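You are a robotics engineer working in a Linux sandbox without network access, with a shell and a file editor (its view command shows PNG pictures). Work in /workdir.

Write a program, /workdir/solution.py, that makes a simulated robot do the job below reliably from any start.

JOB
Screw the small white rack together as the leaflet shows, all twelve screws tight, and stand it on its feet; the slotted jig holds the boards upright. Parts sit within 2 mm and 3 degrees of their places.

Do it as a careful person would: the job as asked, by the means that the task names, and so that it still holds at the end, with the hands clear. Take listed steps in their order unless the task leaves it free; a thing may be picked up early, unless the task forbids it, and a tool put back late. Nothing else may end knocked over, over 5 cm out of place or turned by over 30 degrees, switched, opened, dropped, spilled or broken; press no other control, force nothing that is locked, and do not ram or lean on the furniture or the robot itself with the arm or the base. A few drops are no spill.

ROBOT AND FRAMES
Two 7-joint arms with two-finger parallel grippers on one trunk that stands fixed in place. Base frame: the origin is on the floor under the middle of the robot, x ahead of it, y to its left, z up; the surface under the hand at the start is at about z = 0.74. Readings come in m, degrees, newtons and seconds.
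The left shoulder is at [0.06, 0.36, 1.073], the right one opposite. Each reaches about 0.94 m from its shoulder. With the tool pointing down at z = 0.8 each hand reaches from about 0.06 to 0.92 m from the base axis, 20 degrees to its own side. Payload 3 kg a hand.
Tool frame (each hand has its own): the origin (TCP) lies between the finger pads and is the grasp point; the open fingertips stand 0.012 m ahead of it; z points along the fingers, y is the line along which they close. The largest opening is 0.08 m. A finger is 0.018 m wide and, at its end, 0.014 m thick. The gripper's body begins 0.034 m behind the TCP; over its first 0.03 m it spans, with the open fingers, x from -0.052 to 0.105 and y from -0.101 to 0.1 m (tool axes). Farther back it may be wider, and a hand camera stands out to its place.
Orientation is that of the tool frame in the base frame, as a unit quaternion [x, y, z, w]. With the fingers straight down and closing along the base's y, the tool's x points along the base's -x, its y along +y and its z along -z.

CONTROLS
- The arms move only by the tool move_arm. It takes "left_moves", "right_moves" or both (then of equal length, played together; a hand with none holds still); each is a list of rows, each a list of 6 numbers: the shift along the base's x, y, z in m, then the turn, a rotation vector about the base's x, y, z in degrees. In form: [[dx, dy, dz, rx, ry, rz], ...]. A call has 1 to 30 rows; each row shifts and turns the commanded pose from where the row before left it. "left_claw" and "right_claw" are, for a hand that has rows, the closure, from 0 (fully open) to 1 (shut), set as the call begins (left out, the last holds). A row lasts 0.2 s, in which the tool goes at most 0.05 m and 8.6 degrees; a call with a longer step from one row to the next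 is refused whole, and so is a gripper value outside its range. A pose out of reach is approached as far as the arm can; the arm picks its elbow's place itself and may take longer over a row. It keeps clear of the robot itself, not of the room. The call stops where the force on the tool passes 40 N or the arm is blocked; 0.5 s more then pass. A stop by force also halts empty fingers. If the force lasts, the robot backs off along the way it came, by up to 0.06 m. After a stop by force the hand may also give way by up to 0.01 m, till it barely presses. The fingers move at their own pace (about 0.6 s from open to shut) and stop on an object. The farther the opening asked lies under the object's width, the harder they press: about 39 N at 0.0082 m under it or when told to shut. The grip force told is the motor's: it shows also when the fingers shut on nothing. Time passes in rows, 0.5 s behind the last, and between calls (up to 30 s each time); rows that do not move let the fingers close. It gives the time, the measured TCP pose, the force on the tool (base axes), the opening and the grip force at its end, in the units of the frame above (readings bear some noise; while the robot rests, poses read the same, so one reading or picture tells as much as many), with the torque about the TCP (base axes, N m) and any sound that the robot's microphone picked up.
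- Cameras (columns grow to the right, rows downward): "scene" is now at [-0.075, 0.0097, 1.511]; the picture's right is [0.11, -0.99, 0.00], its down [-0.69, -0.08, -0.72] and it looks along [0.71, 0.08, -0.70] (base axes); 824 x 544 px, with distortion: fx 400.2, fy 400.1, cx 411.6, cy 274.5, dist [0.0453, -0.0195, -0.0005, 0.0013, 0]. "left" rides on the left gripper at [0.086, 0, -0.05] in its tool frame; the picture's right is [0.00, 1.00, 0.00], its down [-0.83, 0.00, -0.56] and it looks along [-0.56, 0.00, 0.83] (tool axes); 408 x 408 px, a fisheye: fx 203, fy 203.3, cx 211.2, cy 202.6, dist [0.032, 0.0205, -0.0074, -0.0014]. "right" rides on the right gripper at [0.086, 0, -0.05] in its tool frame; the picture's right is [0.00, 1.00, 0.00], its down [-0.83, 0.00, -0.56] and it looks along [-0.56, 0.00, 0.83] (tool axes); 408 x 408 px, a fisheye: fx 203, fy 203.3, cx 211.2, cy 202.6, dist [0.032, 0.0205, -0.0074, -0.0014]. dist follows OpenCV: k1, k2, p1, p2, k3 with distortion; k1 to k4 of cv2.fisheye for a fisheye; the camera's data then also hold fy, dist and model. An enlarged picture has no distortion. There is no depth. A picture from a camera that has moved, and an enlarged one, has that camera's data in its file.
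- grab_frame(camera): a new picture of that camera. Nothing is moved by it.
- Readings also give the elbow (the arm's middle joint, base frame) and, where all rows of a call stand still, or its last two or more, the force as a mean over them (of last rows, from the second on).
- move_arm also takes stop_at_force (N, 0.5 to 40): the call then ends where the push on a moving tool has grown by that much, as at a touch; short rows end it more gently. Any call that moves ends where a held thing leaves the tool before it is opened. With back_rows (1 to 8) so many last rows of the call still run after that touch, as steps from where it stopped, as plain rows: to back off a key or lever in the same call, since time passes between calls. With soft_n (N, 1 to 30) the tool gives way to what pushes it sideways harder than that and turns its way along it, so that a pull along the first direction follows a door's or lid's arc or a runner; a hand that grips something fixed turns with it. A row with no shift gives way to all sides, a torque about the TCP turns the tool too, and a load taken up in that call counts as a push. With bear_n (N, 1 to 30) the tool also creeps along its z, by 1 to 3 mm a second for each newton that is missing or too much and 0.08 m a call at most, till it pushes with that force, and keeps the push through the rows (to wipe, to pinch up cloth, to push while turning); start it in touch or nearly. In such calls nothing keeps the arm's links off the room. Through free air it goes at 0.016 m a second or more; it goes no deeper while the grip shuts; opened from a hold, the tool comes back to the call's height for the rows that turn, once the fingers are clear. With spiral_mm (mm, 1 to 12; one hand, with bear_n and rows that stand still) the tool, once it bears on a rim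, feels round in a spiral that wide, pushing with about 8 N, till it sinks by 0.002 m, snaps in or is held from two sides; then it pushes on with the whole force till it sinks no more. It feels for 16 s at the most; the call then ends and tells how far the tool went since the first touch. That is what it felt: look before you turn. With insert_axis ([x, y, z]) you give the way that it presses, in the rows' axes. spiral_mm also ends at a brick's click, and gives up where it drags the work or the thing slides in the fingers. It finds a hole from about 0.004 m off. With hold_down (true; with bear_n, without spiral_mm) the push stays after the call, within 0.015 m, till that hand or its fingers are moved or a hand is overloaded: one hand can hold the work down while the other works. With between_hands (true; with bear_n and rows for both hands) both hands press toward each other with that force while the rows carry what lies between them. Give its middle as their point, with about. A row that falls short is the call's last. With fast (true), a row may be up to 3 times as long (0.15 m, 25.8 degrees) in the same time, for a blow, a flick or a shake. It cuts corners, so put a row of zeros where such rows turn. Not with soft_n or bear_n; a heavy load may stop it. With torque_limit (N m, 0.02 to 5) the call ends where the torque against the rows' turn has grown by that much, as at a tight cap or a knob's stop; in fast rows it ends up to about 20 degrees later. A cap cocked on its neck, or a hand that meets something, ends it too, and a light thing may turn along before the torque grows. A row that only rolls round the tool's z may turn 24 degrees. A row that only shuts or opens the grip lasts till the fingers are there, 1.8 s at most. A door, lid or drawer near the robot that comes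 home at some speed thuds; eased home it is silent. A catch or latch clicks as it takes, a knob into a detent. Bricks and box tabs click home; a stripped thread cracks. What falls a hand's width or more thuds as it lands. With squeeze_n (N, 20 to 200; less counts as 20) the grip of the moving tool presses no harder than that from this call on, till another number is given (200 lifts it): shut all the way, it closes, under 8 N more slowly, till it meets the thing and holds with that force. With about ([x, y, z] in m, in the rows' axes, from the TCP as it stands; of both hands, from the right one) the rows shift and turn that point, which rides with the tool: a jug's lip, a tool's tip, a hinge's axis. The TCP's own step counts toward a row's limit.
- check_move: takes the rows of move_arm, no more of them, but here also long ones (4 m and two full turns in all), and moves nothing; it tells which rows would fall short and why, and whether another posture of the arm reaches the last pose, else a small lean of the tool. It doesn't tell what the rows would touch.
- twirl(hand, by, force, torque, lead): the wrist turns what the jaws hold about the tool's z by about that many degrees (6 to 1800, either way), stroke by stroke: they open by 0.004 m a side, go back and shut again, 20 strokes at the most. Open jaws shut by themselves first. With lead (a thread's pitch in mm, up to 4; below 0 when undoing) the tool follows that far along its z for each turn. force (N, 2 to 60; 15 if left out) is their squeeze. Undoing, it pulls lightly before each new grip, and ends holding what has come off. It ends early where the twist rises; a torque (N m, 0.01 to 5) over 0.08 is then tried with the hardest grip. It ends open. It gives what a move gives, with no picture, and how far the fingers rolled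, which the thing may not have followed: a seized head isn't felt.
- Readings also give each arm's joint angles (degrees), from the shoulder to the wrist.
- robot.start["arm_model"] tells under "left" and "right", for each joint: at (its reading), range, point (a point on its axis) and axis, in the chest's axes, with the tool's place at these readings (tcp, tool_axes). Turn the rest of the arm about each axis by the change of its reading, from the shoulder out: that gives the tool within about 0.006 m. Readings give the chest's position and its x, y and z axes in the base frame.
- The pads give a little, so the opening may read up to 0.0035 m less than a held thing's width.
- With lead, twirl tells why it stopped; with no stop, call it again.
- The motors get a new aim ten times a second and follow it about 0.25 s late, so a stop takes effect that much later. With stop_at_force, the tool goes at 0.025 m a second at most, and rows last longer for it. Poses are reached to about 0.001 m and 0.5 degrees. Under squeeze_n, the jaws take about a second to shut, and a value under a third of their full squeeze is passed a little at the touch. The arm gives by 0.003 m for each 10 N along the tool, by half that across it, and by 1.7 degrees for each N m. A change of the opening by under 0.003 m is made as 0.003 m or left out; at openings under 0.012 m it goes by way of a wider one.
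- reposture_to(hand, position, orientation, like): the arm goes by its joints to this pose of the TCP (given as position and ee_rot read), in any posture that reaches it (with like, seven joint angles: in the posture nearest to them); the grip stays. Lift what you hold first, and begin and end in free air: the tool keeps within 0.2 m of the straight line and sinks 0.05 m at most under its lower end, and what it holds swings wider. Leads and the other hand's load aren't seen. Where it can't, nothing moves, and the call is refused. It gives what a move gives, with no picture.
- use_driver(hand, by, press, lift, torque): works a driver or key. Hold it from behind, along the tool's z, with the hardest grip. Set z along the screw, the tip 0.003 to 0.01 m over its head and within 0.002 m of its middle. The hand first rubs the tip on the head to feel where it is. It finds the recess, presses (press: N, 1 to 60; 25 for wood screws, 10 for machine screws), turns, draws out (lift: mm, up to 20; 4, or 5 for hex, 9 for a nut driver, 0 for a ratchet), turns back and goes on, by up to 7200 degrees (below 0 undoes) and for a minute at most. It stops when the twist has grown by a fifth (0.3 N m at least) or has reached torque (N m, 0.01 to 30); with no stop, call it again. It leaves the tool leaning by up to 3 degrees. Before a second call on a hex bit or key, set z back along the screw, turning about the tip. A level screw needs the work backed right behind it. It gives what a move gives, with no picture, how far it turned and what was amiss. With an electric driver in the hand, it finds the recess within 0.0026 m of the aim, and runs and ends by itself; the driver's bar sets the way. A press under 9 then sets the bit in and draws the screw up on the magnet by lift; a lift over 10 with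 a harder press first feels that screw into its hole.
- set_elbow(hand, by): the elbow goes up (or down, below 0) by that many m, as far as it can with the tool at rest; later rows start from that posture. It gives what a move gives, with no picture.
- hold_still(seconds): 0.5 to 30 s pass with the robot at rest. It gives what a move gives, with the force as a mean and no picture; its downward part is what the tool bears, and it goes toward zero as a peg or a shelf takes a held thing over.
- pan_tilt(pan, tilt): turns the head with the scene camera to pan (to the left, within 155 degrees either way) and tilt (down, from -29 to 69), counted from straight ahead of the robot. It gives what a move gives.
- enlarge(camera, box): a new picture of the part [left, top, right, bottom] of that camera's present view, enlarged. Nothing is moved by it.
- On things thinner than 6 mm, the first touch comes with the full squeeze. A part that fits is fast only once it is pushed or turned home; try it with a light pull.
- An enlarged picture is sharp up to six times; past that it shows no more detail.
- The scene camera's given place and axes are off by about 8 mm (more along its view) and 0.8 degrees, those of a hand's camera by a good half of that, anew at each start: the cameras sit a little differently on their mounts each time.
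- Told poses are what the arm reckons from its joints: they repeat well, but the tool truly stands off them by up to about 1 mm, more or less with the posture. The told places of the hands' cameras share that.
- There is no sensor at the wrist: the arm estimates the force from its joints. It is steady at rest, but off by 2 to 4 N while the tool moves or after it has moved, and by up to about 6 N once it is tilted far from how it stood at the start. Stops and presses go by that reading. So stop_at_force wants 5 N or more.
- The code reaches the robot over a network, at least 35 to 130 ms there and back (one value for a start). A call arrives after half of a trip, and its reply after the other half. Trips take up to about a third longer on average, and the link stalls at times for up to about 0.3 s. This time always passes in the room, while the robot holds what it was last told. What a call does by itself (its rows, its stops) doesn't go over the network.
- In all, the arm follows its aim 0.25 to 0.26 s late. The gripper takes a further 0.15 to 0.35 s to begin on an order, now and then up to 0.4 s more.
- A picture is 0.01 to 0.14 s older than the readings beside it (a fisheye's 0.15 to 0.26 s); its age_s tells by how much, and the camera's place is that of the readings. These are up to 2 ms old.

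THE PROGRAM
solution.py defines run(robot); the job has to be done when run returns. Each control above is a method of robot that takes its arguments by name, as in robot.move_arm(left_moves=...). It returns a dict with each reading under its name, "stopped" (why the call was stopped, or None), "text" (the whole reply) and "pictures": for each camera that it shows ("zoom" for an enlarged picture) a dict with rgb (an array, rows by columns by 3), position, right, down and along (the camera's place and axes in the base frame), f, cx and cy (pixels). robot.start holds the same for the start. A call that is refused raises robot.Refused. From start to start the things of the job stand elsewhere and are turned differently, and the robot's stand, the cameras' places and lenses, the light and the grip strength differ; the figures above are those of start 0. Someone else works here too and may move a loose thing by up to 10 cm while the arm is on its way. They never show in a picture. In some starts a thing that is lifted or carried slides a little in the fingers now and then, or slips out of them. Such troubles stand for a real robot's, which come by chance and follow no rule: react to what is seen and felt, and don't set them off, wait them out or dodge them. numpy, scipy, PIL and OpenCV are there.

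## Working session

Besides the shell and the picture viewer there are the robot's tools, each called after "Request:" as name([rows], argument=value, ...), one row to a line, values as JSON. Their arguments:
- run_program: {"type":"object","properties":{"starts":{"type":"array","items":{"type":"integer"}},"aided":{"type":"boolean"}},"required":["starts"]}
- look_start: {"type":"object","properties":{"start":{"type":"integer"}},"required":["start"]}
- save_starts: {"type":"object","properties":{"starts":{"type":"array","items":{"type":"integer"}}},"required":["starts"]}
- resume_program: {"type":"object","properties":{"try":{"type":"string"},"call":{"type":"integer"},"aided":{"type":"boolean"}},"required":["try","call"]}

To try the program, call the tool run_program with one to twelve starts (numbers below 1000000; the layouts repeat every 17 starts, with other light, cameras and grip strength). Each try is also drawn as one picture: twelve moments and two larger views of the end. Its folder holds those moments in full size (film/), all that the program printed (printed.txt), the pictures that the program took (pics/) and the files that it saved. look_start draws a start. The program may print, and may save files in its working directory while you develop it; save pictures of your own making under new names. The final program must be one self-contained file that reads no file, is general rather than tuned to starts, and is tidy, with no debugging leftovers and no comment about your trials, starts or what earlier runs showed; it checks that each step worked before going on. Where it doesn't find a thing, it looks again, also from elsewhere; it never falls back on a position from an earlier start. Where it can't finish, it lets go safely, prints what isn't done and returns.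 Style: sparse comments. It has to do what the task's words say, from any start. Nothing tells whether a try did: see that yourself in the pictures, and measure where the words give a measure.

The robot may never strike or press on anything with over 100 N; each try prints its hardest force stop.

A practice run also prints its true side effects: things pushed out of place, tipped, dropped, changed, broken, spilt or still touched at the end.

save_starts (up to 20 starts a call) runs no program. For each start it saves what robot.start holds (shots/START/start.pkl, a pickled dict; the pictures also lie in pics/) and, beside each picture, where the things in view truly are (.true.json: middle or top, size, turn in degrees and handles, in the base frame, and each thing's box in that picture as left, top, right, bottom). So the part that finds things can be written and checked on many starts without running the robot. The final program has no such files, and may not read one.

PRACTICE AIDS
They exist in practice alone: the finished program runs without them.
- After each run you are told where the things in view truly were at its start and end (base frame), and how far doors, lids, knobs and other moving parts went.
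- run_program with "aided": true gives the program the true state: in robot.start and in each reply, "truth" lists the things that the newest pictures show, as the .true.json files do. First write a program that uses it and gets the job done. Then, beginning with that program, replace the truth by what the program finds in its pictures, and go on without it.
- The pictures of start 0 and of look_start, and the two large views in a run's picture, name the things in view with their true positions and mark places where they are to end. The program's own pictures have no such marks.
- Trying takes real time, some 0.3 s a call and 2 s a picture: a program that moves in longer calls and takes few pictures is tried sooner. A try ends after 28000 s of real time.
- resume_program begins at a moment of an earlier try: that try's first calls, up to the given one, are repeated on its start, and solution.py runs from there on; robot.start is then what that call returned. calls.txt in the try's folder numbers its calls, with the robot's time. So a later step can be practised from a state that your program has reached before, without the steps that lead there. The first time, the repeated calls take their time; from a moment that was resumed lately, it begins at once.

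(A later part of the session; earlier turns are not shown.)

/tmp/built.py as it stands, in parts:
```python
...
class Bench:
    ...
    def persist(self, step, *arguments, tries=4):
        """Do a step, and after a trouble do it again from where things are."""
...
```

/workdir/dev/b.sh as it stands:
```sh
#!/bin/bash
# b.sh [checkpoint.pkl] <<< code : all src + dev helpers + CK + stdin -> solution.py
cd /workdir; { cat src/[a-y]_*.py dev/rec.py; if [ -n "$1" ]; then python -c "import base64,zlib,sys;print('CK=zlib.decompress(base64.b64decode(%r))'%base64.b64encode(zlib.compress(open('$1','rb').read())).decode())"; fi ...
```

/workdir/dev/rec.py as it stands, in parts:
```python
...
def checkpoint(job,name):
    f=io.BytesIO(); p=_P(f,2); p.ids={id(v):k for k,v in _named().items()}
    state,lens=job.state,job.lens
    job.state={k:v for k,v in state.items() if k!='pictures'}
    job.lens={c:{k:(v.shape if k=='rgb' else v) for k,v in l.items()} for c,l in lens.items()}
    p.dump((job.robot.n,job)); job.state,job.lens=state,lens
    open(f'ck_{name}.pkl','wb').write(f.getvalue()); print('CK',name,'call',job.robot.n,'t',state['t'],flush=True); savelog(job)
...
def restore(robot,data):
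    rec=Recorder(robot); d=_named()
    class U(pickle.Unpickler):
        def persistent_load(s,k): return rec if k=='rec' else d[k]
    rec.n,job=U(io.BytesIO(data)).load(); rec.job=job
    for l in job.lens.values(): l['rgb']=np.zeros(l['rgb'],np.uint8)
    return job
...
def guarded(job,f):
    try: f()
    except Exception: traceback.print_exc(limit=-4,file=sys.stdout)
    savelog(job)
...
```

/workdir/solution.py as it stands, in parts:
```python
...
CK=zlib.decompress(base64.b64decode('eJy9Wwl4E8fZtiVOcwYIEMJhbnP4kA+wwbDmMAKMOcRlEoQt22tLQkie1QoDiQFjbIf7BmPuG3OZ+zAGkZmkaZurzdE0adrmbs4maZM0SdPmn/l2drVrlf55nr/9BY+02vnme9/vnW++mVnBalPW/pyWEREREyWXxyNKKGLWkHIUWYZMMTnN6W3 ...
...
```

```bash
cd /workdir && cat src/c_view.py src/d_shapes.py src/f_bench.py dev/rec.py
```

```text
# ---------------------------------------------------------------- pictures

class View:
    """An undistorted picture with its camera's pose."""

    def __init__(self, picture, mount=None):
        self.rgb = np.asarray(picture['rgb'])
        self.f, self.c = picture['f'], np.array([picture['cx'], picture['cy']])
        axes = np.c_[picture['right'], picture['down'], picture['along']]
        self.pose = Pose(picture['position'], Rotation.from_matrix(axes).as_matrix())
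        self.tool = self.pose @ CAMERA.inverse()
        if mount is not None:
            self.pose = self.tool @ mount
        self.log = np.log(self.rgb.astype(np.float32) + 12)

    def project(self, points):
        local = self.pose.local(points)
        return self.c + self.f * local[..., :2] / np.maximum(local[..., 2:], 1e-4)

    def rays(self, pixels):
        flat = (np.asarray(pixels, float) - self.c) / self.f
        return unit(np.concatenate([flat, np.ones_like(flat[..., :1])], -1) @ self.pose.R.T)

    def hit(self, pixels, point, normal=Z):
        """Where the pixels' rays meet a plane."""
        rays = self.rays(pixels)
        return self.pose.p + rays * (((point - self.pose.p) @ normal) / (rays @ normal))[..., None]

    def sees(self, points, border=2):
        pixels = self.project(points)
        return ((pixels > border) & (pixels < np.array(self.rgb.shape[1::-1]) - 1 - border)).all(-1)

    def scale(self, point):
        """Pixels to the metre at a point."""
        return self.f / self.pose.local(point)[..., 2]

    def sample(self, pixels, image=None):
        pixels = np.asarray(pixels, np.float32)
        return cv2.remap(self.log if image is None else image, pixels[..., 0], pixels[..., 1], cv2.INTER_LINEAR,
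                         borderMode=cv2.BORDER_REPLICATE)

    def plan(self, points):
        """The picture (log of RGB) at a grid of points, smoothed to suit the grid."""
        rows, columns = points.shape[:2]
        pitch = np.linalg.norm(points[0, 1] - points[0, 0]) * abs(self.scale(points[rows // 2, columns // 2]))
        image = cv2.GaussianBlur(self.log, (0, 0), min(0.4 * pitch, 5)) if pitch > 1.3 else None
        return self.sample(self.project(points), image)


def grid(pose, half, pitch):
    """Points on the pose's xy plane; rows run along its y, columns along its x."""
    nx, ny = (int(round(h / pitch)) for h in np.broadcast_to(half, 2))
    y, x = np.mgrid[-ny:ny + 1, -nx:nx + 1] * pitch
    return pose(np.dstack([x, y, np.zeros_like(x)]))


# ---------------------------------------------------------------- the things

THICK = 0.014
BOARD_LENGTH, BOARD_WIDTH = 0.17, 0.095
PITCH = 0.1
JIG_HEIGHT, SLOT_DEPTH = 0.04, 0.032
CLEATS = 0.018
PLATE, BLOCK, STAND = 0.008, 0.028, 0.07
DRIVER_HOLE = np.array([0.093, 0.045, PLATE])
HAND_DRIVER = Boxes([(0.075, 0.112), (-0.063, -0.027), (STAND, 0.2)])
SCREW_LENGTH, HEAD_RADIUS, SHANK_RADIUS = 0.03, 0.00385, 0.00175
COUNTERSINK, PILOT = 0.0042, 0.0015
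HOLES = np.array([(u, v, 0) for u in (-PITCH, 0, PITCH) for v in (-0.028, 0.028)])


def loop(corners, z=0.0, closed=True):
    """Edges on an upward face, in the form of Boxes.edges."""
    corners = [np.array([*c, z]) for c in corners]
    return np.array([[a, b, Z, Z] for a, b in zip(corners, corners[1:] + corners[:closed])])


def line(a, b):
    return loop([a, b], closed=False)


def rectangle(x, y, z=0.0):
    return loop([(x[0], y[0]), (x[1], y[0]), (x[1], y[1]), (x[0], y[1])], z)


class Shape:
    """solid: for clearance; outline and stripes (light or dark): to search by; edges and holes: to measure by."""

    def __init__(self, name, solid, outline=np.zeros((0, 4, 3)), edges=None, stripes=None, holes=(), radius=0.0):
        self.name, self.solid, self.outline, self.edges = name, solid, outline, edges
        self.holes, self.radius = np.reshape(holes, (-1, 3)), radius
        self.cues = [('edge', outline[:, :2])] + [(kind, lines[:, :2]) for kind, lines in (stripes or {}).items()]
        if len(holes):
            self.cues.append(('spot', np.stack([self.holes, self.holes + X * 1e-3], 1)))


class Thing:
    def __init__(self, shape, pose):
        self.shape, self.pose = shape, pose

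    @property
    def solid(self):
        return self.shape.solid.at(self.pose)

    def corners(self, margin=0.01):
        return self.solid.grown(margin).corners()


def frame_shape(name, hand):
    """Origin on the outer face over the middle rung, x toward the top; the round corner is at y of sign `hand`."""
    def rail(inset):
        side, top, radius = 0.0625 - inset, 0.175 - inset, 0.05 - inset
        arc = [(0.125 + radius * np.sin(a), hand * (0.0125 + radius * np.cos(a))) for a in np.linspace(0, np.pi / 2, 7)]
        return loop([(-0.132, hand * side), *arc, (top, -hand * side), (-0.132, -hand * side)], closed=False)

    rungs = [line((u + side, -0.0485), (u + side, 0.0485)) for u in (-PITCH, 0, PITCH) for side in (-0.008, 0.008)]
    outline = np.vstack([rail(0), rail(THICK), *rungs])
    depth = (-THICK, 0)
    solid = Boxes([(-0.135, 0.175), (0.0485, 0.0625), depth], [(-0.135, 0.175), (-0.0625, -0.0485), depth],
                  [(0.135, 0.175), (-0.0625, 0.0625), depth],
                  *([(u - 0.008, u + 0.008), (-0.0485, 0.0485), depth] for u in (-PITCH, 0, PITCH)))
    return Shape(name, solid, outline, outline, {'light': rail(THICK / 2)}, HOLES, COUNTERSINK)


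def board_shape(name, places):
    """Boards on their long edge, origin in the middle, x along them."""
    length, top = (-BOARD_LENGTH / 2, BOARD_LENGTH / 2), BOARD_WIDTH / 2
    across = [(y - THICK / 2, y + THICK / 2) for y in places]
    solid = Boxes(*([length, y, (-top, top)] for y in across))
    tops = np.vstack([loop([(length[0], y), (length[1], y)], top, False) for y in places])
    return Shape(name, solid, np.vstack([rectangle(length, y, top) for y in across]), solid.edges(), {'light': tops})


def shelves_shape():
    """The standing boards in the axes of a frame on them, origin in the middle of their upper ends."""
    across, wide = [(u - THICK / 2, u + THICK / 2) for u in (-PITCH, 0, PITCH)], (-BOARD_WIDTH / 2, BOARD_WIDTH / 2)
    edges = Boxes(*([u, wide, (-0.08, 0)] for u in across)).edges()
    shape = Shape('boards', Boxes(*([u, wide, (-BOARD_LENGTH, 0)] for u in across)),
                  np.vstack([rectangle(u, wide) for u in across]), edges[edges[:, :2, 2].max(1) > -0.01])
    shape.holes, shape.radius = HOLES, PILOT
    return shape


def jig_shape():
    """Origin in the middle of the top, slots along x."""
    solid = Boxes([(-0.06, 0.06), (-0.135, 0.135), (-JIG_HEIGHT, 0)])
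    slots = np.vstack([rectangle((-0.049, 0.049), (y - 0.0085, y + 0.0085)) for y in (-PITCH, 0, PITCH)])
    shade = np.vstack([line((-0.045, y), (0.045, y)) for y in (-PITCH, 0, PITCH)])
    return Shape('jig', solid, np.vstack([rectangle((-0.06, 0.06), (-0.135, 0.135)), slots]),
                 np.vstack([solid.edges(), slots]), {'dark': shade})


def holder_shape():
    """Origin on the table under the middle, x toward the drivers."""
    block, stand = [(-0.1375, -0.0025), (-0.09, 0.09)], [(0.061, 0.125), (-0.08, 0.08)]
    solid = Boxes([(-0.145, 0.145), (-0.09, 0.09), (0, PLATE)], [*block, (PLATE, BLOCK)], [*stand, (PLATE, STAND)])
    holes = [(-0.07 + 0.045 * i, 0.045 * j, BLOCK) for i in (-1, 0, 1) for j in (-1.5, -0.5, 0.5, 1.5)]
    around = np.array([-0.005, 0.005])
    return Shape('holder', solid, np.vstack([rectangle(*block, BLOCK), rectangle(*stand, STAND)]), solid.edges(),
                 {'orange': rectangle(DRIVER_HOLE[0] + around, DRIVER_HOLE[1] + around, 0.17)}, holes, 0.00225)


def driver_shape():
    """The electric driver, origin at the tip of its bit, z toward the handle."""
    body = Boxes([(-0.021, 0.021), (-0.021, 0.021), (0.112, 0.22)])
    solid = body + Boxes([(-0.017, 0.017), (-0.017, 0.017), (0.084, 0.112)], [(-0.028, 0.028), (-0.005, 0.005), (0.096, 0.108)],
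                         [(-0.004, 0.004), (-0.004, 0.004), (0, 0.084)])
    return Shape('driver', solid, rectangle((-0.021, 0.021), (-0.021, 0.021), 0.22), body.edges(),
                 {'orange': rectangle((-0.012, 0.012), (-0.012, 0.012), 0.22)})


FRAMES = frame_shape('first frame', -1), frame_shape('second frame', 1)
BOARD, BOARDS = board_shape('board', [0]), board_shape('boards', [-0.05, 0, 0.05])
SHELVES, JIG, HOLDER, DRIVER = shelves_shape(), jig_shape(), holder_shape(), driver_shape()
SCREW = Shape('screw', Boxes([(-HEAD_RADIUS, HEAD_RADIUS)] * 2 + [(-0.003, 0)],
                             [(-SHANK_RADIUS, SHANK_RADIUS)] * 2 + [(-SCREW_LENGTH, -0.003)]))
LADDER = Shape('frame', Boxes(), FRAMES[0].outline[abs(FRAMES[0].outline[:, :2, 0]).max(1) < 0.135], None,
               {'light': np.vstack([line((-0.13, v), (0.13, v)) for v in (-0.0555, 0.0555)])}, HOLES)


# ---------------------------------------------------------------- the bench

def viewpoint(target, yaw, tilt, ahead, distance):
    """The tool pose whose camera has the target `ahead` degrees before the tool's axis."""
    return Pose.holding(CAMERA.p + spin(-Y * ahead) @ Z * distance, target, attitude(yaw, tilt))


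class Bench:
    """The robot, what is known of the things, and moves that keep clear of them."""

    def __init__(self, robot):
        self.robot, self.state = robot, robot.start
        self.lens = dict(robot.start['pictures'])
        self.left, self.right = Arm(self, 'left'), Arm(self, 'right')
        self.scene_fix = Pose()
        self.table, self.table_front = 0.74, 0.4
        self.things = []

    def call(self, name, **arguments):
        try:
            reply = getattr(self.robot, name)(**arguments)
        except self.robot.Refused as refusal:
            raise Trouble(f'{name} was refused: {refusal}') from None
        if 'left_position' in reply:
            self.state = reply
        return reply

    def enlarge(self, camera, pixels, pad):
        size = np.array(self.lens[camera]['rgb'].shape[1::-1], float)
        low, high = np.clip(pixels.min(0) - pad, 0, size), np.clip(pixels.max(0) + pad, 0, size)
        half = size / 2 * np.clip(((high - low) / size).max(), 1 / 6, 1)
        middle = np.clip((low + high) / 2, half, size - half)
        box = [int(round(v)) for v in (*(middle - half), *(middle + half))]
        return self.call('enlarge', camera=camera, box=box)['pictures']['zoom']

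    def scene(self, points):
        lens = self.lens['scene']
        local = (np.reshape(points, (-1, 3)) - lens['position']) @ np.c_[lens['right'], lens['down'], lens['along']]
        view = View(self.enlarge('scene', np.array([lens['cx'], lens['cy']]) + lens['f'] * local[:, :2] / local[:, 2:], 8))
        view.pose = view.pose @ self.scene_fix
        return view

    def overview(self):
        return [self.scene([(x, y, self.table + 0.04) for x in (0.5, 1.0) for y in span])
                for span in ((-0.1, 0.68), (-0.6, 0.18))]

    def obstacles(self, without=()):
        boxes = Boxes([(self.table_front - 0.01, 1.5), (-0.9, 0.9), (self.table - 0.04, self.table)])
        for thing in self.things:
            if thing not in (*without, self.left.held, self.right.held):
                boxes += thing.solid
        return boxes

    def other(self, arm):
        return self.left if arm is self.right else self.right

    def room(self, arm, poses, boxes, width=None, start=None):
        """The least gap along the poses, from the joints `start` or in easy postures; -1 where the arm can't follow."""
        least, last = 1.0, start
        for pose in poses:
            joints = arm.links.easy(pose) if start is None else arm.links.nearest(pose, last)
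            if joints is None or last is not None and abs(joints - last).max() > 45:
                return -1.0
            last = joints
            least = min(least, (arm.hand(pose, width) + arm.links.boxes(joints)).gap(boxes))
            if least < -0.005:
                break
        return least

    def route(self, arm, start, goal, width=None, margin=0.01, without=()):
        """Poses that lead up, across and down to the goal, as low as is clear; or None."""
        boxes = self.obstacles(without) + self.other(arm).body()
        ends = [arm.links.easy(pose, 0) for pose in (start, goal)]
        if ends[1] is None:
            return None
        halfway = arm.links.frames((ends[0] + ends[1]) / 2)[-1] if ends[0] is not None else None
        for back, z in itertools.product((0, 0.08, 0.16), [0, *np.arange(self.table + 0.04, 1.25, 0.025)]):
            up, down = (pose.at_height(max(z, pose.p[2])) for pose in (start, goal))
            if z and z < min(start.p[2], goal.p[2]):
                continue
            way = [up, down]
            if back or halfway is not None and abs(ends[0] - ends[1])[6] > 100:
                R = halfway.R if halfway is not None else goal.R
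                way.insert(1, Pose((up.p + down.p) / 2 - X * back, R))
            across = [pose for a, b in zip(way, way[1:]) for pose in a.toward(b, 0.025, 10)]
            if self.room(arm, [up] + across, boxes, width) >= margin:
                return [pose for pose, before in zip(way + [goal], [start] + way) if max(pose.apart(before)) > 1e-4]
        return None

    def swing(self, arm, goal, margin=0.02):
        """Go by the joints, from and to as low above the ends as is clear, for a change of posture."""
        boxes = self.obstacles() + self.other(arm).body()
        for rise, drop in sorted(itertools.product(np.arange(0, 0.25, 0.04), repeat=2), key=sum):
            up, down = arm.aim + Z * rise, goal + Z * drop
            first, last = arm.links.nearest(up, arm.joints), arm.links.easy(down)
            if last is None:
                last = next(iter(arm.links.roomy(down)), None)
            if first is None or last is None:
                continue
            if all((arm.hand(arm.links.frames(joints)[-1]) + arm.links.boxes(joints)).gap(boxes) > margin
                   for joints in np.linspace(first, last, 25)):
                if rise:
                    arm.move(up)
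                arm.reposture(down, last)
                return
        raise Trouble(f'no clear way for the {arm.side} hand')

    def travel(self, arm, goal, width=None, margin=0.01, without=(), **options):
        way = None if arm.flipped else self.route(arm, arm.aim, goal, max(arm.width, width or 0), margin, without)
        if way is None:
            self.swing(arm, goal)
        arm.move(*way or [goal], width=width, **options)
        if arm.told.apart(goal)[0] > 0.002:
            arm.aim = arm.told
            arm.move(goal, **options)

    def park(self, arm):
        place = Pose((0.42, 0.52 if arm is self.left else -0.44, 1.06), attitude())
        if arm.aim.apart(place)[0] > 0.01:
            self.travel(arm, place)

    def take_stance(self, arm, target, stance, width=None):
        """Bring the camera to a stance (yaw, tilt, ahead, distance, sideways) toward the target, if it can get there."""
        yaw, tilt, ahead, distance, sideways = stance
        bearing = heading(target - arm.links.shoulder) / 2
        for more in (0, 8, 16):
            pose = viewpoint(target, bearing + yaw, tilt + more, ahead, distance) + level(bearing + 90) * sideways
            if self.room(arm, [pose], self.obstacles() + self.other(arm).body(), OPEN) > 0.02:
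                self.travel(arm, pose, width, 0.02, rest=2)
                return True
        return False

    def survey(self, arm, target, points, stances, width=None):
        views = [arm.look(points) for stance in stances if self.take_stance(arm, target, stance, width)]
        if not views:
            raise Trouble(f'the {arm.side} camera cannot get a view')
        return views

    def touch(self, arm, place, yaw):
        """The height at which the shut fingers meet a firm surface near the place."""
        for tilt in (0, 10, 20):
            R = attitude(yaw, tilt)
            above = Pose(place + Z * (0.012 + reach_down(R)), R)
            if arm.links.easy(above - Z * 0.02) is not None:
                break
        self.travel(arm, above + Z * 0.015, width=0)
        arm.move(above, step=0.008, rest=1)
        if not arm.move(above - Z * 0.024, step=0.003, feel=True, stop_at_force=6):
            raise Trouble('nothing was felt where the frame was seen')
        height = arm.exact().p[2] - reach_down(R)
        arm.move(above + Z * 0.03)
        return height

    def calibrate(self, arm, frame):
        """Find the hand camera's true mount from the holes of a frame and a touch on it; gives the frame's pose."""
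        shape = FRAMES[0]
        first = self.survey(arm, frame.p, frame.p + [(x, y, 0) for x in (-0.15, 0.15) for y in (-0.22, 0.22)],
                            [(0, 10, 15, 0.28, 0)])
        frame = locate(LADDER, first, frame.p, (0.11, 0.11), frame.yaw, 32)[0][0]
        views = self.survey(arm, frame.p, frame(HOLES * [1.15, 1.5, 1]), [
            (0, 10, 20, 0.22, 0), (50, 10, 28, 0.26, 0), (0, 15, 20, 0.24, -0.07), (-50, 10, 28, 0.26, 0),
            (0, 15, 20, 0.24, 0.07), (0, -5, 45, 0.32, 0), (0, 25, -5, 0.32, 0), (0, 38, 5, 0.22, 0)])
        seen = [(view, marks) for view in views if (marks := hole_marks(view, shape, frame, 0.018))]
        if len(seen) < 5:
            raise Trouble('too few views of the frame to calibrate on')
        units = np.array([1e-3] * 3 + [0.1] * 3)

        def errors(change, height):
            for view, _ in seen:
                view.pose = view.tool @ CAMERA.nudged(change[:6] * units)
            moved = frame.nudged(change[6:] * units)
            return np.r_[np.concatenate([misfit(view, marks, moved) for view, marks in seen]) * 1e3,
                         change[:6] * 0.01, change[9:11] * 0.05, [(moved.p[2] - height) * 1e3] * 8 if height else []]

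        fit = least_squares(errors, np.zeros(12), loss='soft_l1', f_scale=0.2, args=(None,))
        if np.percentile(abs(fit.fun), 85) > 0.4:
            raise Trouble('the views of the frame disagree')
        middle = frame.nudged(fit.x[6:] * units).p
        height = self.touch(arm, middle, 0)
        self.note('touch', (height - middle[2]) * 1e3)
        if abs(height - middle[2]) > 0.007:
            raise Trouble('the frame is not where it was')
        fit = least_squares(errors, fit.x, loss='soft_l1', f_scale=0.2, args=(height,))
        arm.mount = CAMERA.nudged(fit.x[:6] * units)
        return frame.nudged(fit.x[6:] * units)

    def calibrate_scene(self, frame):
        """Correct the scene camera's pose by a frame whose true pose is known."""
        view = self.scene(frame(HOLES * 1.6))
        marks = hole_marks(view, FRAMES[0], locate(LADDER, [view], frame.p, (0.04, 0.04), frame.yaw, 8, 1)[0][0], 0.01)
        if marks is None or len(marks[0]) < 8:
            return
        told, units = view.pose, np.array([0.008] * 3 + [0.8] * 3)

        def errors(change):
            view.pose = told.nudged(change * units)
            return np.r_[misfit(view, marks, frame) / 3e-4, change]

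        self.scene_fix = self.scene_fix.nudged(least_squares(errors, np.zeros(6), loss='soft_l1', f_scale=3).x * units)

    def persist(self, step, *arguments, tries=4):
        """Do a step, and after a trouble do it again from where things are."""
        for attempt in range(1, tries + 1):
            try:
                return step(*arguments)
            except Trouble as trouble:
                if attempt == tries:
                    raise
                self.note(f'{trouble}; trying again')

    def note(self, *words):
        print(f'{self.state["t"]:6.1f}', *words, flush=True)

import pickle,time,io,sys,types,base64,zlib,traceback
np.set_printoptions(precision=4,suppress=True,linewidth=170)
class Recorder:
    """dev only: keeps pictures, with tags, and truth"""
    def __init__(s,robot,n=0): s.r=robot; s.start=robot.start; s.Refused=robot.Refused; s.log=[]; s.tag=''; s.truth=[]; s.n=n; s.job=None
    def __getattr__(s,name):
        def f(**k):
            s.n+=1
            r=getattr(s.r,name)(**k)
            if 'truth' in r: s.truth=r['truth']
            s.last=r
            if name=='enlarge' and s.job is not None:
                j=s.job; s.log.append(dict(tag=s.tag,cam=k['camera'],n=s.n,truth=r.get('truth'),t=j.state['t'],
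                    mount=(j.scene_fix if k['camera']=='scene' else getattr(j,k['camera']).mount).__dict__,
                    things=[(t.shape.name,t.pose.p,t.pose.R) for t in j.things],width={a.side:a.width for a in(j.left,j.right)}))
            return r
        return f
def _named():
    d={k:v for k,v in globals().items() if isinstance(v,(type,Shape)) and not k.startswith('_') and (isinstance(v,Shape) or v.__module__==Pose.__module__)}
    d.update({'FRAMES0':FRAMES[0],'FRAMES1':FRAMES[1]}); return d
class _P(pickle.Pickler):
    def persistent_id(s,o):
        if isinstance(o,Recorder): return 'rec'
        return s.ids.get(id(o))
def checkpoint(job,name):
    f=io.BytesIO(); p=_P(f,2); p.ids={id(v):k for k,v in _named().items()}
    state,lens=job.state,job.lens
    job.state={k:v for k,v in state.items() if k!='pictures'}
    job.lens={c:{k:(v.shape if k=='rgb' else v) for k,v in l.items()} for c,l in lens.items()}
    p.dump((job.robot.n,job)); job.state,job.lens=state,lens
    open(f'ck_{name}.pkl','wb').write(f.getvalue()); print('CK',name,'call',job.robot.n,'t',state['t'],flush=True); savelog(job)
def savelog(job): pickle.dump(job.robot.log,open('log.pkl','wb'))
def restore(robot,data):
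    rec=Recorder(robot); d=_named()
    class U(pickle.Unpickler):
        def persistent_load(s,k): return rec if k=='rec' else d[k]
    rec.n,job=U(io.BytesIO(data)).load(); rec.job=job
    for l in job.lens.values(): l['rgb']=np.zeros(l['rgb'],np.uint8)
    return job
def fresh(robot,cls):
    rec=Recorder(robot); rec.job=cls(rec); return rec.job
def tru(job,word):
    for t in job.robot.truth:
        if word in t['name'] and 'size' in t: print('   T',t['name'],t['centre'],t['yaw'],t['tilt'])
def guarded(job,f):
    try: f()
    except Exception: traceback.print_exc(limit=-4,file=sys.stdout)
    savelog(job)
def trn(job,word,near,r=0.03):
    for t in job.robot.truth:
        if word in t['name'] and 'size' in t and np.linalg.norm(np.array(t['centre'])-near)<r: print('   T',t['name'],t['centre'],'tilt',t['tilt'])
def _note(self,*words):
    with open('notes.txt','a') as f: print(f'{self.state["t"]:6.1f} #{self.robot.n}',*words,file=f)
Bench.note=_note
```

```bash
cd /workdir && dev/b.sh runs/037_start18/ck_set.pkl <<'EOF'
def run(robot):
    j=restore(robot,CK)
    def go():
        for index in range(6):
            j.robot.tag=f'drive{index}'
            j.persist(j.drive,index)
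        checkpoint(j,'driven')
        j.persist(j.return_driver)
        checkpoint(j,'sideA')
    guarded(j,go)
EOF
cat src/g_stock.py src/h_parts.py
```

```text
# ---------------------------------------------------------------- taking stock

def block(name, *spans, pose=Pose()):
    return Thing(Shape(name, Boxes(*spans)), pose)


def facing(pose, yaw):
    """Of a symmetric thing's two poses, the one that heads nearer to the yaw."""
    return pose if abs(wrap(pose.yaw - yaw)) <= 90 else pose.turned(spin(Z * 180))


class Workshop(Bench):
    """Finds the things and keeps track of them."""

    def __init__(self, robot):
        super().__init__(robot)
        self.loose, self.tight, self.jig_home = [], [], None

    def clear_view(self):
        for arm in sorted((self.left, self.right), key=lambda arm: abs(arm.told.p[1])):
            self.park(arm)
        return self.overview()

    def find(self, shape, views, height, turn=90, count=3):
        found = locate(shape, views, np.array([0.75, 0.05, self.table + height]), (0.25, 0.6), turn=turn, count=count)
        if found[0][1] < 0.25:
            raise Trouble(f'cannot find the {shape.name}')
        return [pose for pose, _ in found]

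    def find_frames(self, views):
        first, *others = self.find(LADDER, views, 0.02, count=5)
        second = next((pose for pose in others if pose.apart(first)[0] > 0.13), None)
        if second is None:
            raise Trouble('cannot find both frames')
        return sorted((first, second), key=lambda pose: abs(pose.p[1]))

    def find_table_front(self, views, limit):
        """The first long edge of the table top that lies nearer than the limit."""
        points = grid(Pose((limit - 0.1, 0, self.table)), (0.1, 0.35), 0.002)
        strength = cue_map('edge', views, points)[..., 0].mean(0)
        columns = np.nonzero(strength > 0.6 * strength.max())[0]
        return points[0, columns[-1], 0]

    def calibrate_arm(self, arm):
        top = self.table
        self.things = [block('unknown', [(0.55, 1.1), (-0.5, 0.65), (top, top + 0.11)],
                             [(0.78, 1.1), (-0.45, 0.3), (top, top + 0.23)])]
        views = self.clear_view()
        near, far = self.find_frames(views)
        holder = self.find(HOLDER, views, 0, turn=30)[0]
        self.things = [block('unknown', [(0.5, 1.1), (-0.6, 0.65), (top, top + 0.015)],
                             [(near.p[0] + 0.05, 1.1), (-0.6, 0.65), (top, top + 0.045)],
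                             [(0.55, 1.1), (far.p[1] + 0.05, 0.7), (top, top + 0.11)],
                             [(holder.p[0] + 0.04, 1.1), (-0.7, holder.p[1] + 0.1), (top, top + 0.23)])]
        frame = self.calibrate(arm, near)
        self.park(arm)
        return frame

    def calibrate_cameras(self):
        self.call('pan_tilt', pan=0, tilt=45)
        self.lens['scene'] = self.call('grab_frame', camera='scene')['pictures']['scene']
        poses = [self.persist(self.calibrate_arm, arm) for arm in (self.left, self.right)]
        self.table = np.mean([pose.p[2] for pose in poses]) - THICK
        self.calibrate_scene(poses[1])

    def take_stock(self):
        views, top = self.clear_view(), self.table
        self.frames = [Thing(shape, pose.at_height(top + height))
                       for shape, pose, height in zip(FRAMES, self.find_frames(views), (THICK, CLEATS + THICK))]
        self.jig = Thing(JIG, self.find(JIG, views, JIG_HEIGHT)[0])
        self.holder = Thing(HOLDER, self.find(HOLDER, views, 0, turn=30)[0])
        self.driver = Thing(DRIVER, self.holder.pose @ Pose(DRIVER_HOLE))
        self.hand_driver = Thing(Shape('hand driver', HAND_DRIVER), self.holder.pose)
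        boards = self.find(BOARDS, views, 0.008 + BOARD_WIDTH / 2)[0]
        self.boards = [Thing(BOARD, boards @ Pose(Y * y)) for y in (-0.05, 0, 0.05)]
        self.table_front = self.find_table_front(views, min(thing.corners(0)[:, 0].min()
                                                            for thing in (self.holder, self.jig)) - 0.02)
        insert = block('insert', [(-0.15, 0.15), (-0.24, 0.1), (-0.056, -0.047)], pose=boards)
        self.things = [*self.frames, self.jig, self.holder, self.driver, self.hand_driver, *self.boards, insert,
                       self.backdrop(self.jig, 0.5, 0), self.backdrop(self.frames[1], 0.1, 0.3)]
        middle = (self.holder.corners(0)[:, 1].max() + insert.corners(0)[:, 1].min()) / 2
        self.work_place = Pose((self.table_front + 0.085, middle + 0.02, top + JIG_HEIGHT))

    def backdrop(self, thing, right, left):
        """The space behind a thing, where the leaflet leans."""
        x = max(thing.corners(0)[:, 0].max(), self.holder.corners(0)[:, 0].max()) + 0.035
        y = thing.corners(0)[:, 1]
        return block('backdrop', [(0, 0.3), (y.min() - right, y.max() + left), (0, 0.32)],
                     pose=Pose((x, 0, self.table), spin(Y * 20)))

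    def others(self, *things):
        return self.obstacles(things)

    def fit(self, thing, views, free=LEVEL, reach=0.006):
        """Update a thing's pose from the views, if they bear it out. Holes count before edges."""
        shape, pose, cover = thing.shape, thing.pose, self.others(thing)
        for arm in (self.left, self.right):
            cover += arm.hand(arm.told, load=arm.held is not thing)
        good, by_edges = False, shape not in FRAMES or self.loose
        if by_edges:
            pose, share, count = refine(shape, views, pose, free, (reach, 0.003, 0.0015, 0.001), cover=cover)
            good = count >= 40 and share > 0.4
            self.note('edges', shape.name, good, count, round(share, 2), pose.p.round(4), spin_of(pose.R).round(2))
        if len(shape.holes) and not (shape in FRAMES and by_edges):
            rough = pose if good else refine(shape, views, thing.pose, FLAT, (reach,), hole_marks)[0]
            fine, share, count = refine(shape, views, rough, free, (0.003, 0.002), hole_marks)
            self.note('holes', shape.name, count, round(share, 2), fine.p.round(4), spin_of(fine.R).round(2))
            if count >= 8 and share > 0.7:
                good, pose = True, fine
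        if good:
            thing.pose = pose
        return good

    def glance(self, arm, thing):
        """Close pictures of a thing from where the hand is."""
        if thing.shape in (*FRAMES, SHELVES):
            return [arm.look(thing.pose(rectangle((u - 0.014, u + 0.014), (-0.055, 0.055))[:, 0])) for u in (-PITCH, 0, PITCH)]
        if thing is arm.held and thing.shape is BOARD:
            return [arm.look(thing.pose(Boxes([span, (-0.012, 0.012), (0.04, 0.055)]).corners()))
                    for span in ((-0.09, -0.03), (0.03, 0.09))]
        return [arm.look(thing.corners())]

    def check_grip(self, arm, free):
        """Measure how the held thing sits in the fingers."""
        thing = arm.held
        views = self.glance(arm, thing)
        thing.pose = views[0].tool @ arm.grip
        if not self.fit(thing, views, free):
            return False
        arm.grip = views[0].tool.inverse() @ thing.pose
        return True

    def sight(self, arm, thing, stances, free=LEVEL, width=None):
        """Measure a thing with the hand's camera, searching around if it has moved."""
        for attempt in range(3):
            views = self.survey(arm, thing.pose.p, thing.corners(0.02 + 0.05 * attempt), stances, width)
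            if self.fit(thing, views, free):
                return views
            searched = LADDER if thing.shape in FRAMES else thing.shape
            for views in (views, self.clear_view() if attempt else []):
                if not views:
                    continue
                last = thing.pose
                thing.pose = facing(locate(searched, views, last.p, (0.13, 0.13), last.yaw, 40)[0][0], last.yaw)
                if self.fit(thing, views, FLAT, 0.01):
                    break
                thing.pose = last
        raise Trouble(f'cannot find the {thing.shape.name} again')


# ---------------------------------------------------------------- frames, jig and boards

def frame_grips():
    """Tool poses on a lying frame with the width they meet, the best first."""
    places = [(0, 0, 90, 0.016), (0.04, 0.0555, 0, THICK), (0.04, -0.0555, 0, THICK)]
    for (u, v, yaw, width), tilt, side, roll in itertools.product(places, (10, 25, 35), (0, 180), (0, 180)):
        R = attitude(yaw + side, tilt, roll)
        yield Pose((u, v, reach_down(R) - 0.012), R), width


BOARD_GRIP = Pose((-0.01, 0, BOARD_WIDTH / 2 - 0.013), attitude(0, 10))
UPRIGHT = spin(Y * 90) @ spin(X * 180)
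FROM_ABOVE = [(0, 15, 10, 0.26, 0)]


class Joiner(Workshop):
    """Handles the frames, the jig and the boards."""

    def choose(self, arm, thing, grips, goals):
        """A grip that serves both where the thing is and at one of the goals."""
        boxes = self.others(thing)
        for (grip, width), goal in itertools.product(grips, goals):
            if all(self.room(arm, [pose @ grip + Z * 0.04, pose @ grip], boxes, width + 0.014) > 0.001
                   for pose in (thing.pose, goal)):
                return grip, width, goal
        raise Trouble(f'no grip on the {thing.shape.name} is within reach')

    def grasp(self, arm, thing, grip, width, hover=0.04, free=LEVEL):
        """Hover over the grip, look once more, go down and shut the fingers."""
        self.travel(arm, thing.pose @ grip + Z * hover, width=width + 0.014, rest=2)
        before = thing.pose
        if not self.fit(thing, self.glance(arm, thing), free) or before.apart(thing.pose)[0] > 0.01:
            raise Trouble(f'the {thing.shape.name} is not where it was')
        goal = thing.pose @ grip
        arm.move(goal + Z * 0.014, step=0.02)
        arm.move(goal, step=0.005, stop_at_force=12)
        arm.take(thing, width)

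    def set_down(self, arm, goal, width, hover=0.03):
        tool = arm.carrying(goal)
        self.travel(arm, tool + Z * hover)
        arm.move(tool + Z * 0.008, step=0.015)
        arm.move(tool - Z * 0.002, step=0.003, feel=True, stop_at_force=8)
        arm.release(width)
        arm.back_off(Z * 0.04)

    def inspect_frame(self, frame):
        """Measure a frame and see which way its round corner lies."""
        self.sight(self.left, frame, FROM_ABOVE, FREE)
        self.take_stance(self.left, frame.pose.p - X * 0.12 * abs(frame.pose.R[0, 0]), FROM_ABOVE[0])
        ends = [self.left.look(frame.pose(rectangle((u - 0.05, u + 0.05), (-0.08, 0.08))[:, 0])) for u in (-0.145, 0.145)]
        frame.shape, frame.pose = identify_frame(ends, frame.pose)

    def clear_work_place(self):
        """Lay the first frame on the second."""
        arm, (first, second) = self.left, self.frames
        for frame in (second, first):
            self.inspect_frame(frame)
        if first.shape is second.shape:
            raise Trouble('the frames do not look like a pair')
        goals = [second.pose @ Pose((0.02, 0, THICK), spin(Z * turn)) @ Pose(-X * 0.02) for turn in (0, 180)]
        grip, width, goal = self.choose(arm, first, frame_grips(), goals)
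        self.grasp(arm, first, grip, width)
        arm.move(arm.aim + Z * 0.03, step=0.015)
        self.set_down(arm, goal, width + 0.014)

    def fetch_jig(self):
        """Drag the jig to the work place with the open fingertips on its top."""
        arm, jig, goal = self.left, self.jig, self.work_place
        for attempt in range(4):
            self.sight(arm, jig, [(0, 25, 5, 0.26, 0)], FLAT, OPEN)
            self.jig_home = self.jig_home or jig.pose
            distance, angle = jig.pose.apart(goal)
            if distance < 0.012 and angle < 5:
                return
            R = attitude(0, 30)
            grip = Pose((-0.01, 0, reach_down(R)), R)
            self.travel(arm, jig.pose @ grip + Z * 0.025)
            arm.move(jig.pose @ grip, step=0.008)
            press = dict(bear_n=26, insert_axis=[0, 0, -1], feel=True)
            arm.move(rest=4, **press)
            arm.move(goal @ grip + unit(goal.p - jig.pose.p) * 0.005, step=0.008, turn=1.5, **press)
            arm.back_off(Z * 0.04)
            jig.pose = goal
        raise Trouble('the jig does not slide')

    def in_slot(self, slot):
        return self.jig.pose @ Pose((0, slot * PITCH, BOARD_LENGTH / 2 - SLOT_DEPTH), UPRIGHT)

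    def insert_board(self, board, slot):
        arm, foot = self.left, X * BOARD_LENGTH / 2
        self.sight(arm, board, FROM_ABOVE, FLAT)
        self.grasp(arm, board, BOARD_GRIP, THICK, free=FLAT)
        arm.move(arm.aim + Z * 0.045, step=0.015)
        self.travel(arm, arm.carrying(self.in_slot(slot)) + Z * (SLOT_DEPTH + 0.008), rest=2)
        for _ in range(4):
            if not self.fit(self.jig, self.glance(arm, self.jig), FLAT):
                raise Trouble('the jig is not where it was')
            self.check_grip(arm, FREE[[0, 2, 4]])
            seat = arm.carrying(self.in_slot(slot))
            arm.settle(seat + Z * (SLOT_DEPTH + 0.004), arm.grip(foot))
            arm.move(arm.aim - Z * (SLOT_DEPTH + 0.007), step=0.005, feel=True, stop_at_force=8)
            self.note('left', arm.told.p - seat.p)
            if arm.told.p[2] > seat.p[2] + 0.003:
                arm.move(rest=3, feel=True, bear_n=10, spiral_mm=3, insert_axis=[0, 0, -1])
                self.note('spiral', arm.told.p - seat.p)
            if arm.told.p[2] < seat.p[2] + 0.003:
                break
            arm.back_off(Z * (seat.p[2] + SLOT_DEPTH + 0.008 - arm.told.p[2]), step=0.008, rest=2)
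        else:
            raise Trouble('the board does not go into its slot')
        arm.release(0.034)
        arm.back_off(self.jig.pose.R @ [-0.05, 0, 0.01], step=0.02)
        board.pose = self.in_slot(slot)

    def stand_boards(self):
        for board, slot in zip(self.boards, (-1, 0, 1)):
            self.persist(self.insert_board, board, slot)
        self.shelves = Thing(SHELVES, self.jig.pose @ Pose.flat(0, 0, BOARD_LENGTH - SLOT_DEPTH, 90))
        self.things = [thing for thing in self.things if thing not in self.boards] + [self.shelves]

    def find_holes(self, thing):
        """Where the six holes of the standing boards or of a frame on them are, seen from close above."""
        arm = self.left
        self.sight(arm, thing, [(0, 15, -3, 0.17, 0)], FLAT, OPEN)
        views = self.glance(arm, thing)
        if not self.fit(thing, views, FLAT):
            raise Trouble(f'cannot measure the {thing.shape.name}')
        places = thing.pose(HOLES)
        for k, place in enumerate(places):
            pixel = find_hole(views[k // 2], Pose(place), thing.shape.radius, 0.002)
            if pixel is not None:
                places[k] = views[k // 2].hit(pixel, place)
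        self.note('holes at', (thing.pose.local(places) - HOLES)[:, :2].ravel() * 1e3)
        return places

    def lay_frame(self, frame):
        """Lay the frame on the boards with its holes over their pilot holes."""
        arm, shelves = self.left, self.shelves
        pilots = self.find_holes(shelves)
        goal = shelves.pose + Z * THICK
        grip, width, _ = self.choose(arm, frame, frame_grips(), [goal])
        # The arm's small errors depend on its posture, so the boards are sighted from where the frame will be held.
        self.travel(arm, goal @ grip + Z * 0.01, rest=2)
        aim = refine(SHELVES, self.glance(arm, shelves), shelves.pose, FLAT, (0.004, 0.002), hole_marks)
        self.note('aim', aim[1:], (aim[0].p - shelves.pose.p) * 1e3, aim[0].yaw - shelves.pose.yaw)
        aim = aim[0] + Z * THICK
        self.sight(arm, frame, FROM_ABOVE, FREE)
        for attempt in range(3):
            self.grasp(arm, frame, grip, width, free=FREE)
            if attempt:
                arm.move(arm.aim + Z * 0.004, step=0.004, rest=2)
            else:
                arm.move(arm.aim + Z * 0.03, step=0.015)
                self.travel(arm, arm.carrying(aim) + Z * 0.02, rest=2)
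            self.check_grip(arm, FREE)
            arm.move(arm.carrying(aim) + Z * 0.003, step=0.008, rest=2)
            arm.settle(arm.carrying(aim) + Z * 0.003, arm.grip.p, 3)
            arm.move(arm.aim - Z * 0.003, step=0.002, rest=1)
            arm.release(width + 0.012)
            arm.back_off(Z * 0.03, step=0.01)
            frame.pose = goal
            self.misses = (pilots - self.find_holes(frame)) * [1, 1, 0]
            self.note('misses', self.misses[:, :2].ravel() * 1e3)
            if np.linalg.norm((goal(HOLES) - frame.pose(HOLES))[:, :2], axis=1).max() < 0.0011:
                break
        self.frame, self.loose, self.tight = frame, [], []
```

Request:
resume_program(try="037_start18", call=536)

```text
start 18: the program ran to its end; ended at 862 s after 57 calls; force stops 0; side effects: dr power is still touched; picture: runs/038_start18/film.png
truly, at the start (base frame, m): small ladder frame middle [0.645, 0.0, 0.747], turned -90.0 degrees; small shelf board middle [0.75, 0.464, 0.795], turned -4.0 degrees; small shelf board middle [0.746, 0.415, 0.795], turned -4.0 degrees; small shelf board middle [0.743, 0.365, 0.795], turned -4.0 degrees; small ladder frame middle [0.735, 0.258, 0.765], turned -4.0 degrees; black screw middle [0.646, -0.18, 0.743], turned 124.0 degrees; slotted jig middle [0.787, 0.015, 0.76], turned -91.0 degrees; shelf board insert middle [0.741, 0.34, 0.755], turned -94.0 degrees; screw holder middle [0.73, -0.3, 0.775], turned -90.0 degrees; cross screwdriver middle [0.824, -0.345, 0.843], turned -90.0 degrees; electric cross screwdriver middle [0.822, -0.256, 0.901], turned -90.0 degrees; way bar (green end pushed in: it drives in; red: o middle [0.817, -0.256, 0.85], slid to 0.005 (shut -0.005,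 open 0.005); electric cross screwdriver shaft middle [0.823, -0.255, 0.797], turned to -0.1 degrees (shut 0.0, open 360.0)
truly, at the end (base frame, m): small ladder frame middle [0.621, 0.02, 0.925], turned 92.0 degrees; small shelf board middle [0.618, 0.101, 0.833], turned 93.0 degrees; small shelf board middle [0.622, 0.001, 0.833], turned -97.0 degrees; small shelf board middle [0.625, -0.099, 0.833], turned -68.0 degrees; small ladder frame middle [0.735, 0.258, 0.765], turned -4.0 degrees; black screw middle [0.646, -0.18, 0.743], turned 124.0 degrees; black screw middle [0.728, -0.201, 0.746], turned 150.0 degrees; black screw middle [0.593, 0.0, 0.93], turned 85.0 degrees; black screw middle [0.757, -0.199, 0.743], turned 30.0 degrees; black screw middle [0.59, 0.1, 0.93], turned 42.0 degrees; black screw middle [0.786, -0.195, 0.743], turned -68.0 degrees; black screw middle [0.697, -0.19, 0.743], turned -104.0 degrees; black screw middle [0.597, -0.101, 0.93], turned 13.0 degrees; black screw middle [0.649, 0.002, 0.93], turned -51.0 degrees; black screw middle [0.653, -0.099, 0.917], turned -141.0 degrees; black screw middle [0.646, 0.102, 0.93], turned 75.0 degrees
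truly, parts that move: way bar (green end pushed in: it drives in; red: o slides from -5 (shut) to 5 (open) mm: 5 at the start, 5 to 5 on the way, 5 at the end; electric cross screwdriver shaft turns from 0 (shut) to 360 (open) degrees: -0.1 at the start, -2670.2 to -0.1 on the way, -2670.2 at the end; desk fan speed dial turns from 0 (shut) to 120 (open) degrees: 0 at the start, 0 to 0 on the way, 0 at the end
Traceback (most recent call last):
  File "solution.py", line 1987, in guarded
    try: f()
         ~^^
  File "solution.py", line 2002, in go
    j.persist(j.drive,index)
    ~~~~~~~~~^^^^^^^^^^^^^^^
  File "solution.py", line 1115, in persist
    return step(*arguments)
  File "solution.py", line 1927, in drive
    raise Trouble('the screw does not go home')
<run_path>.Trouble: the screw does not go home
```

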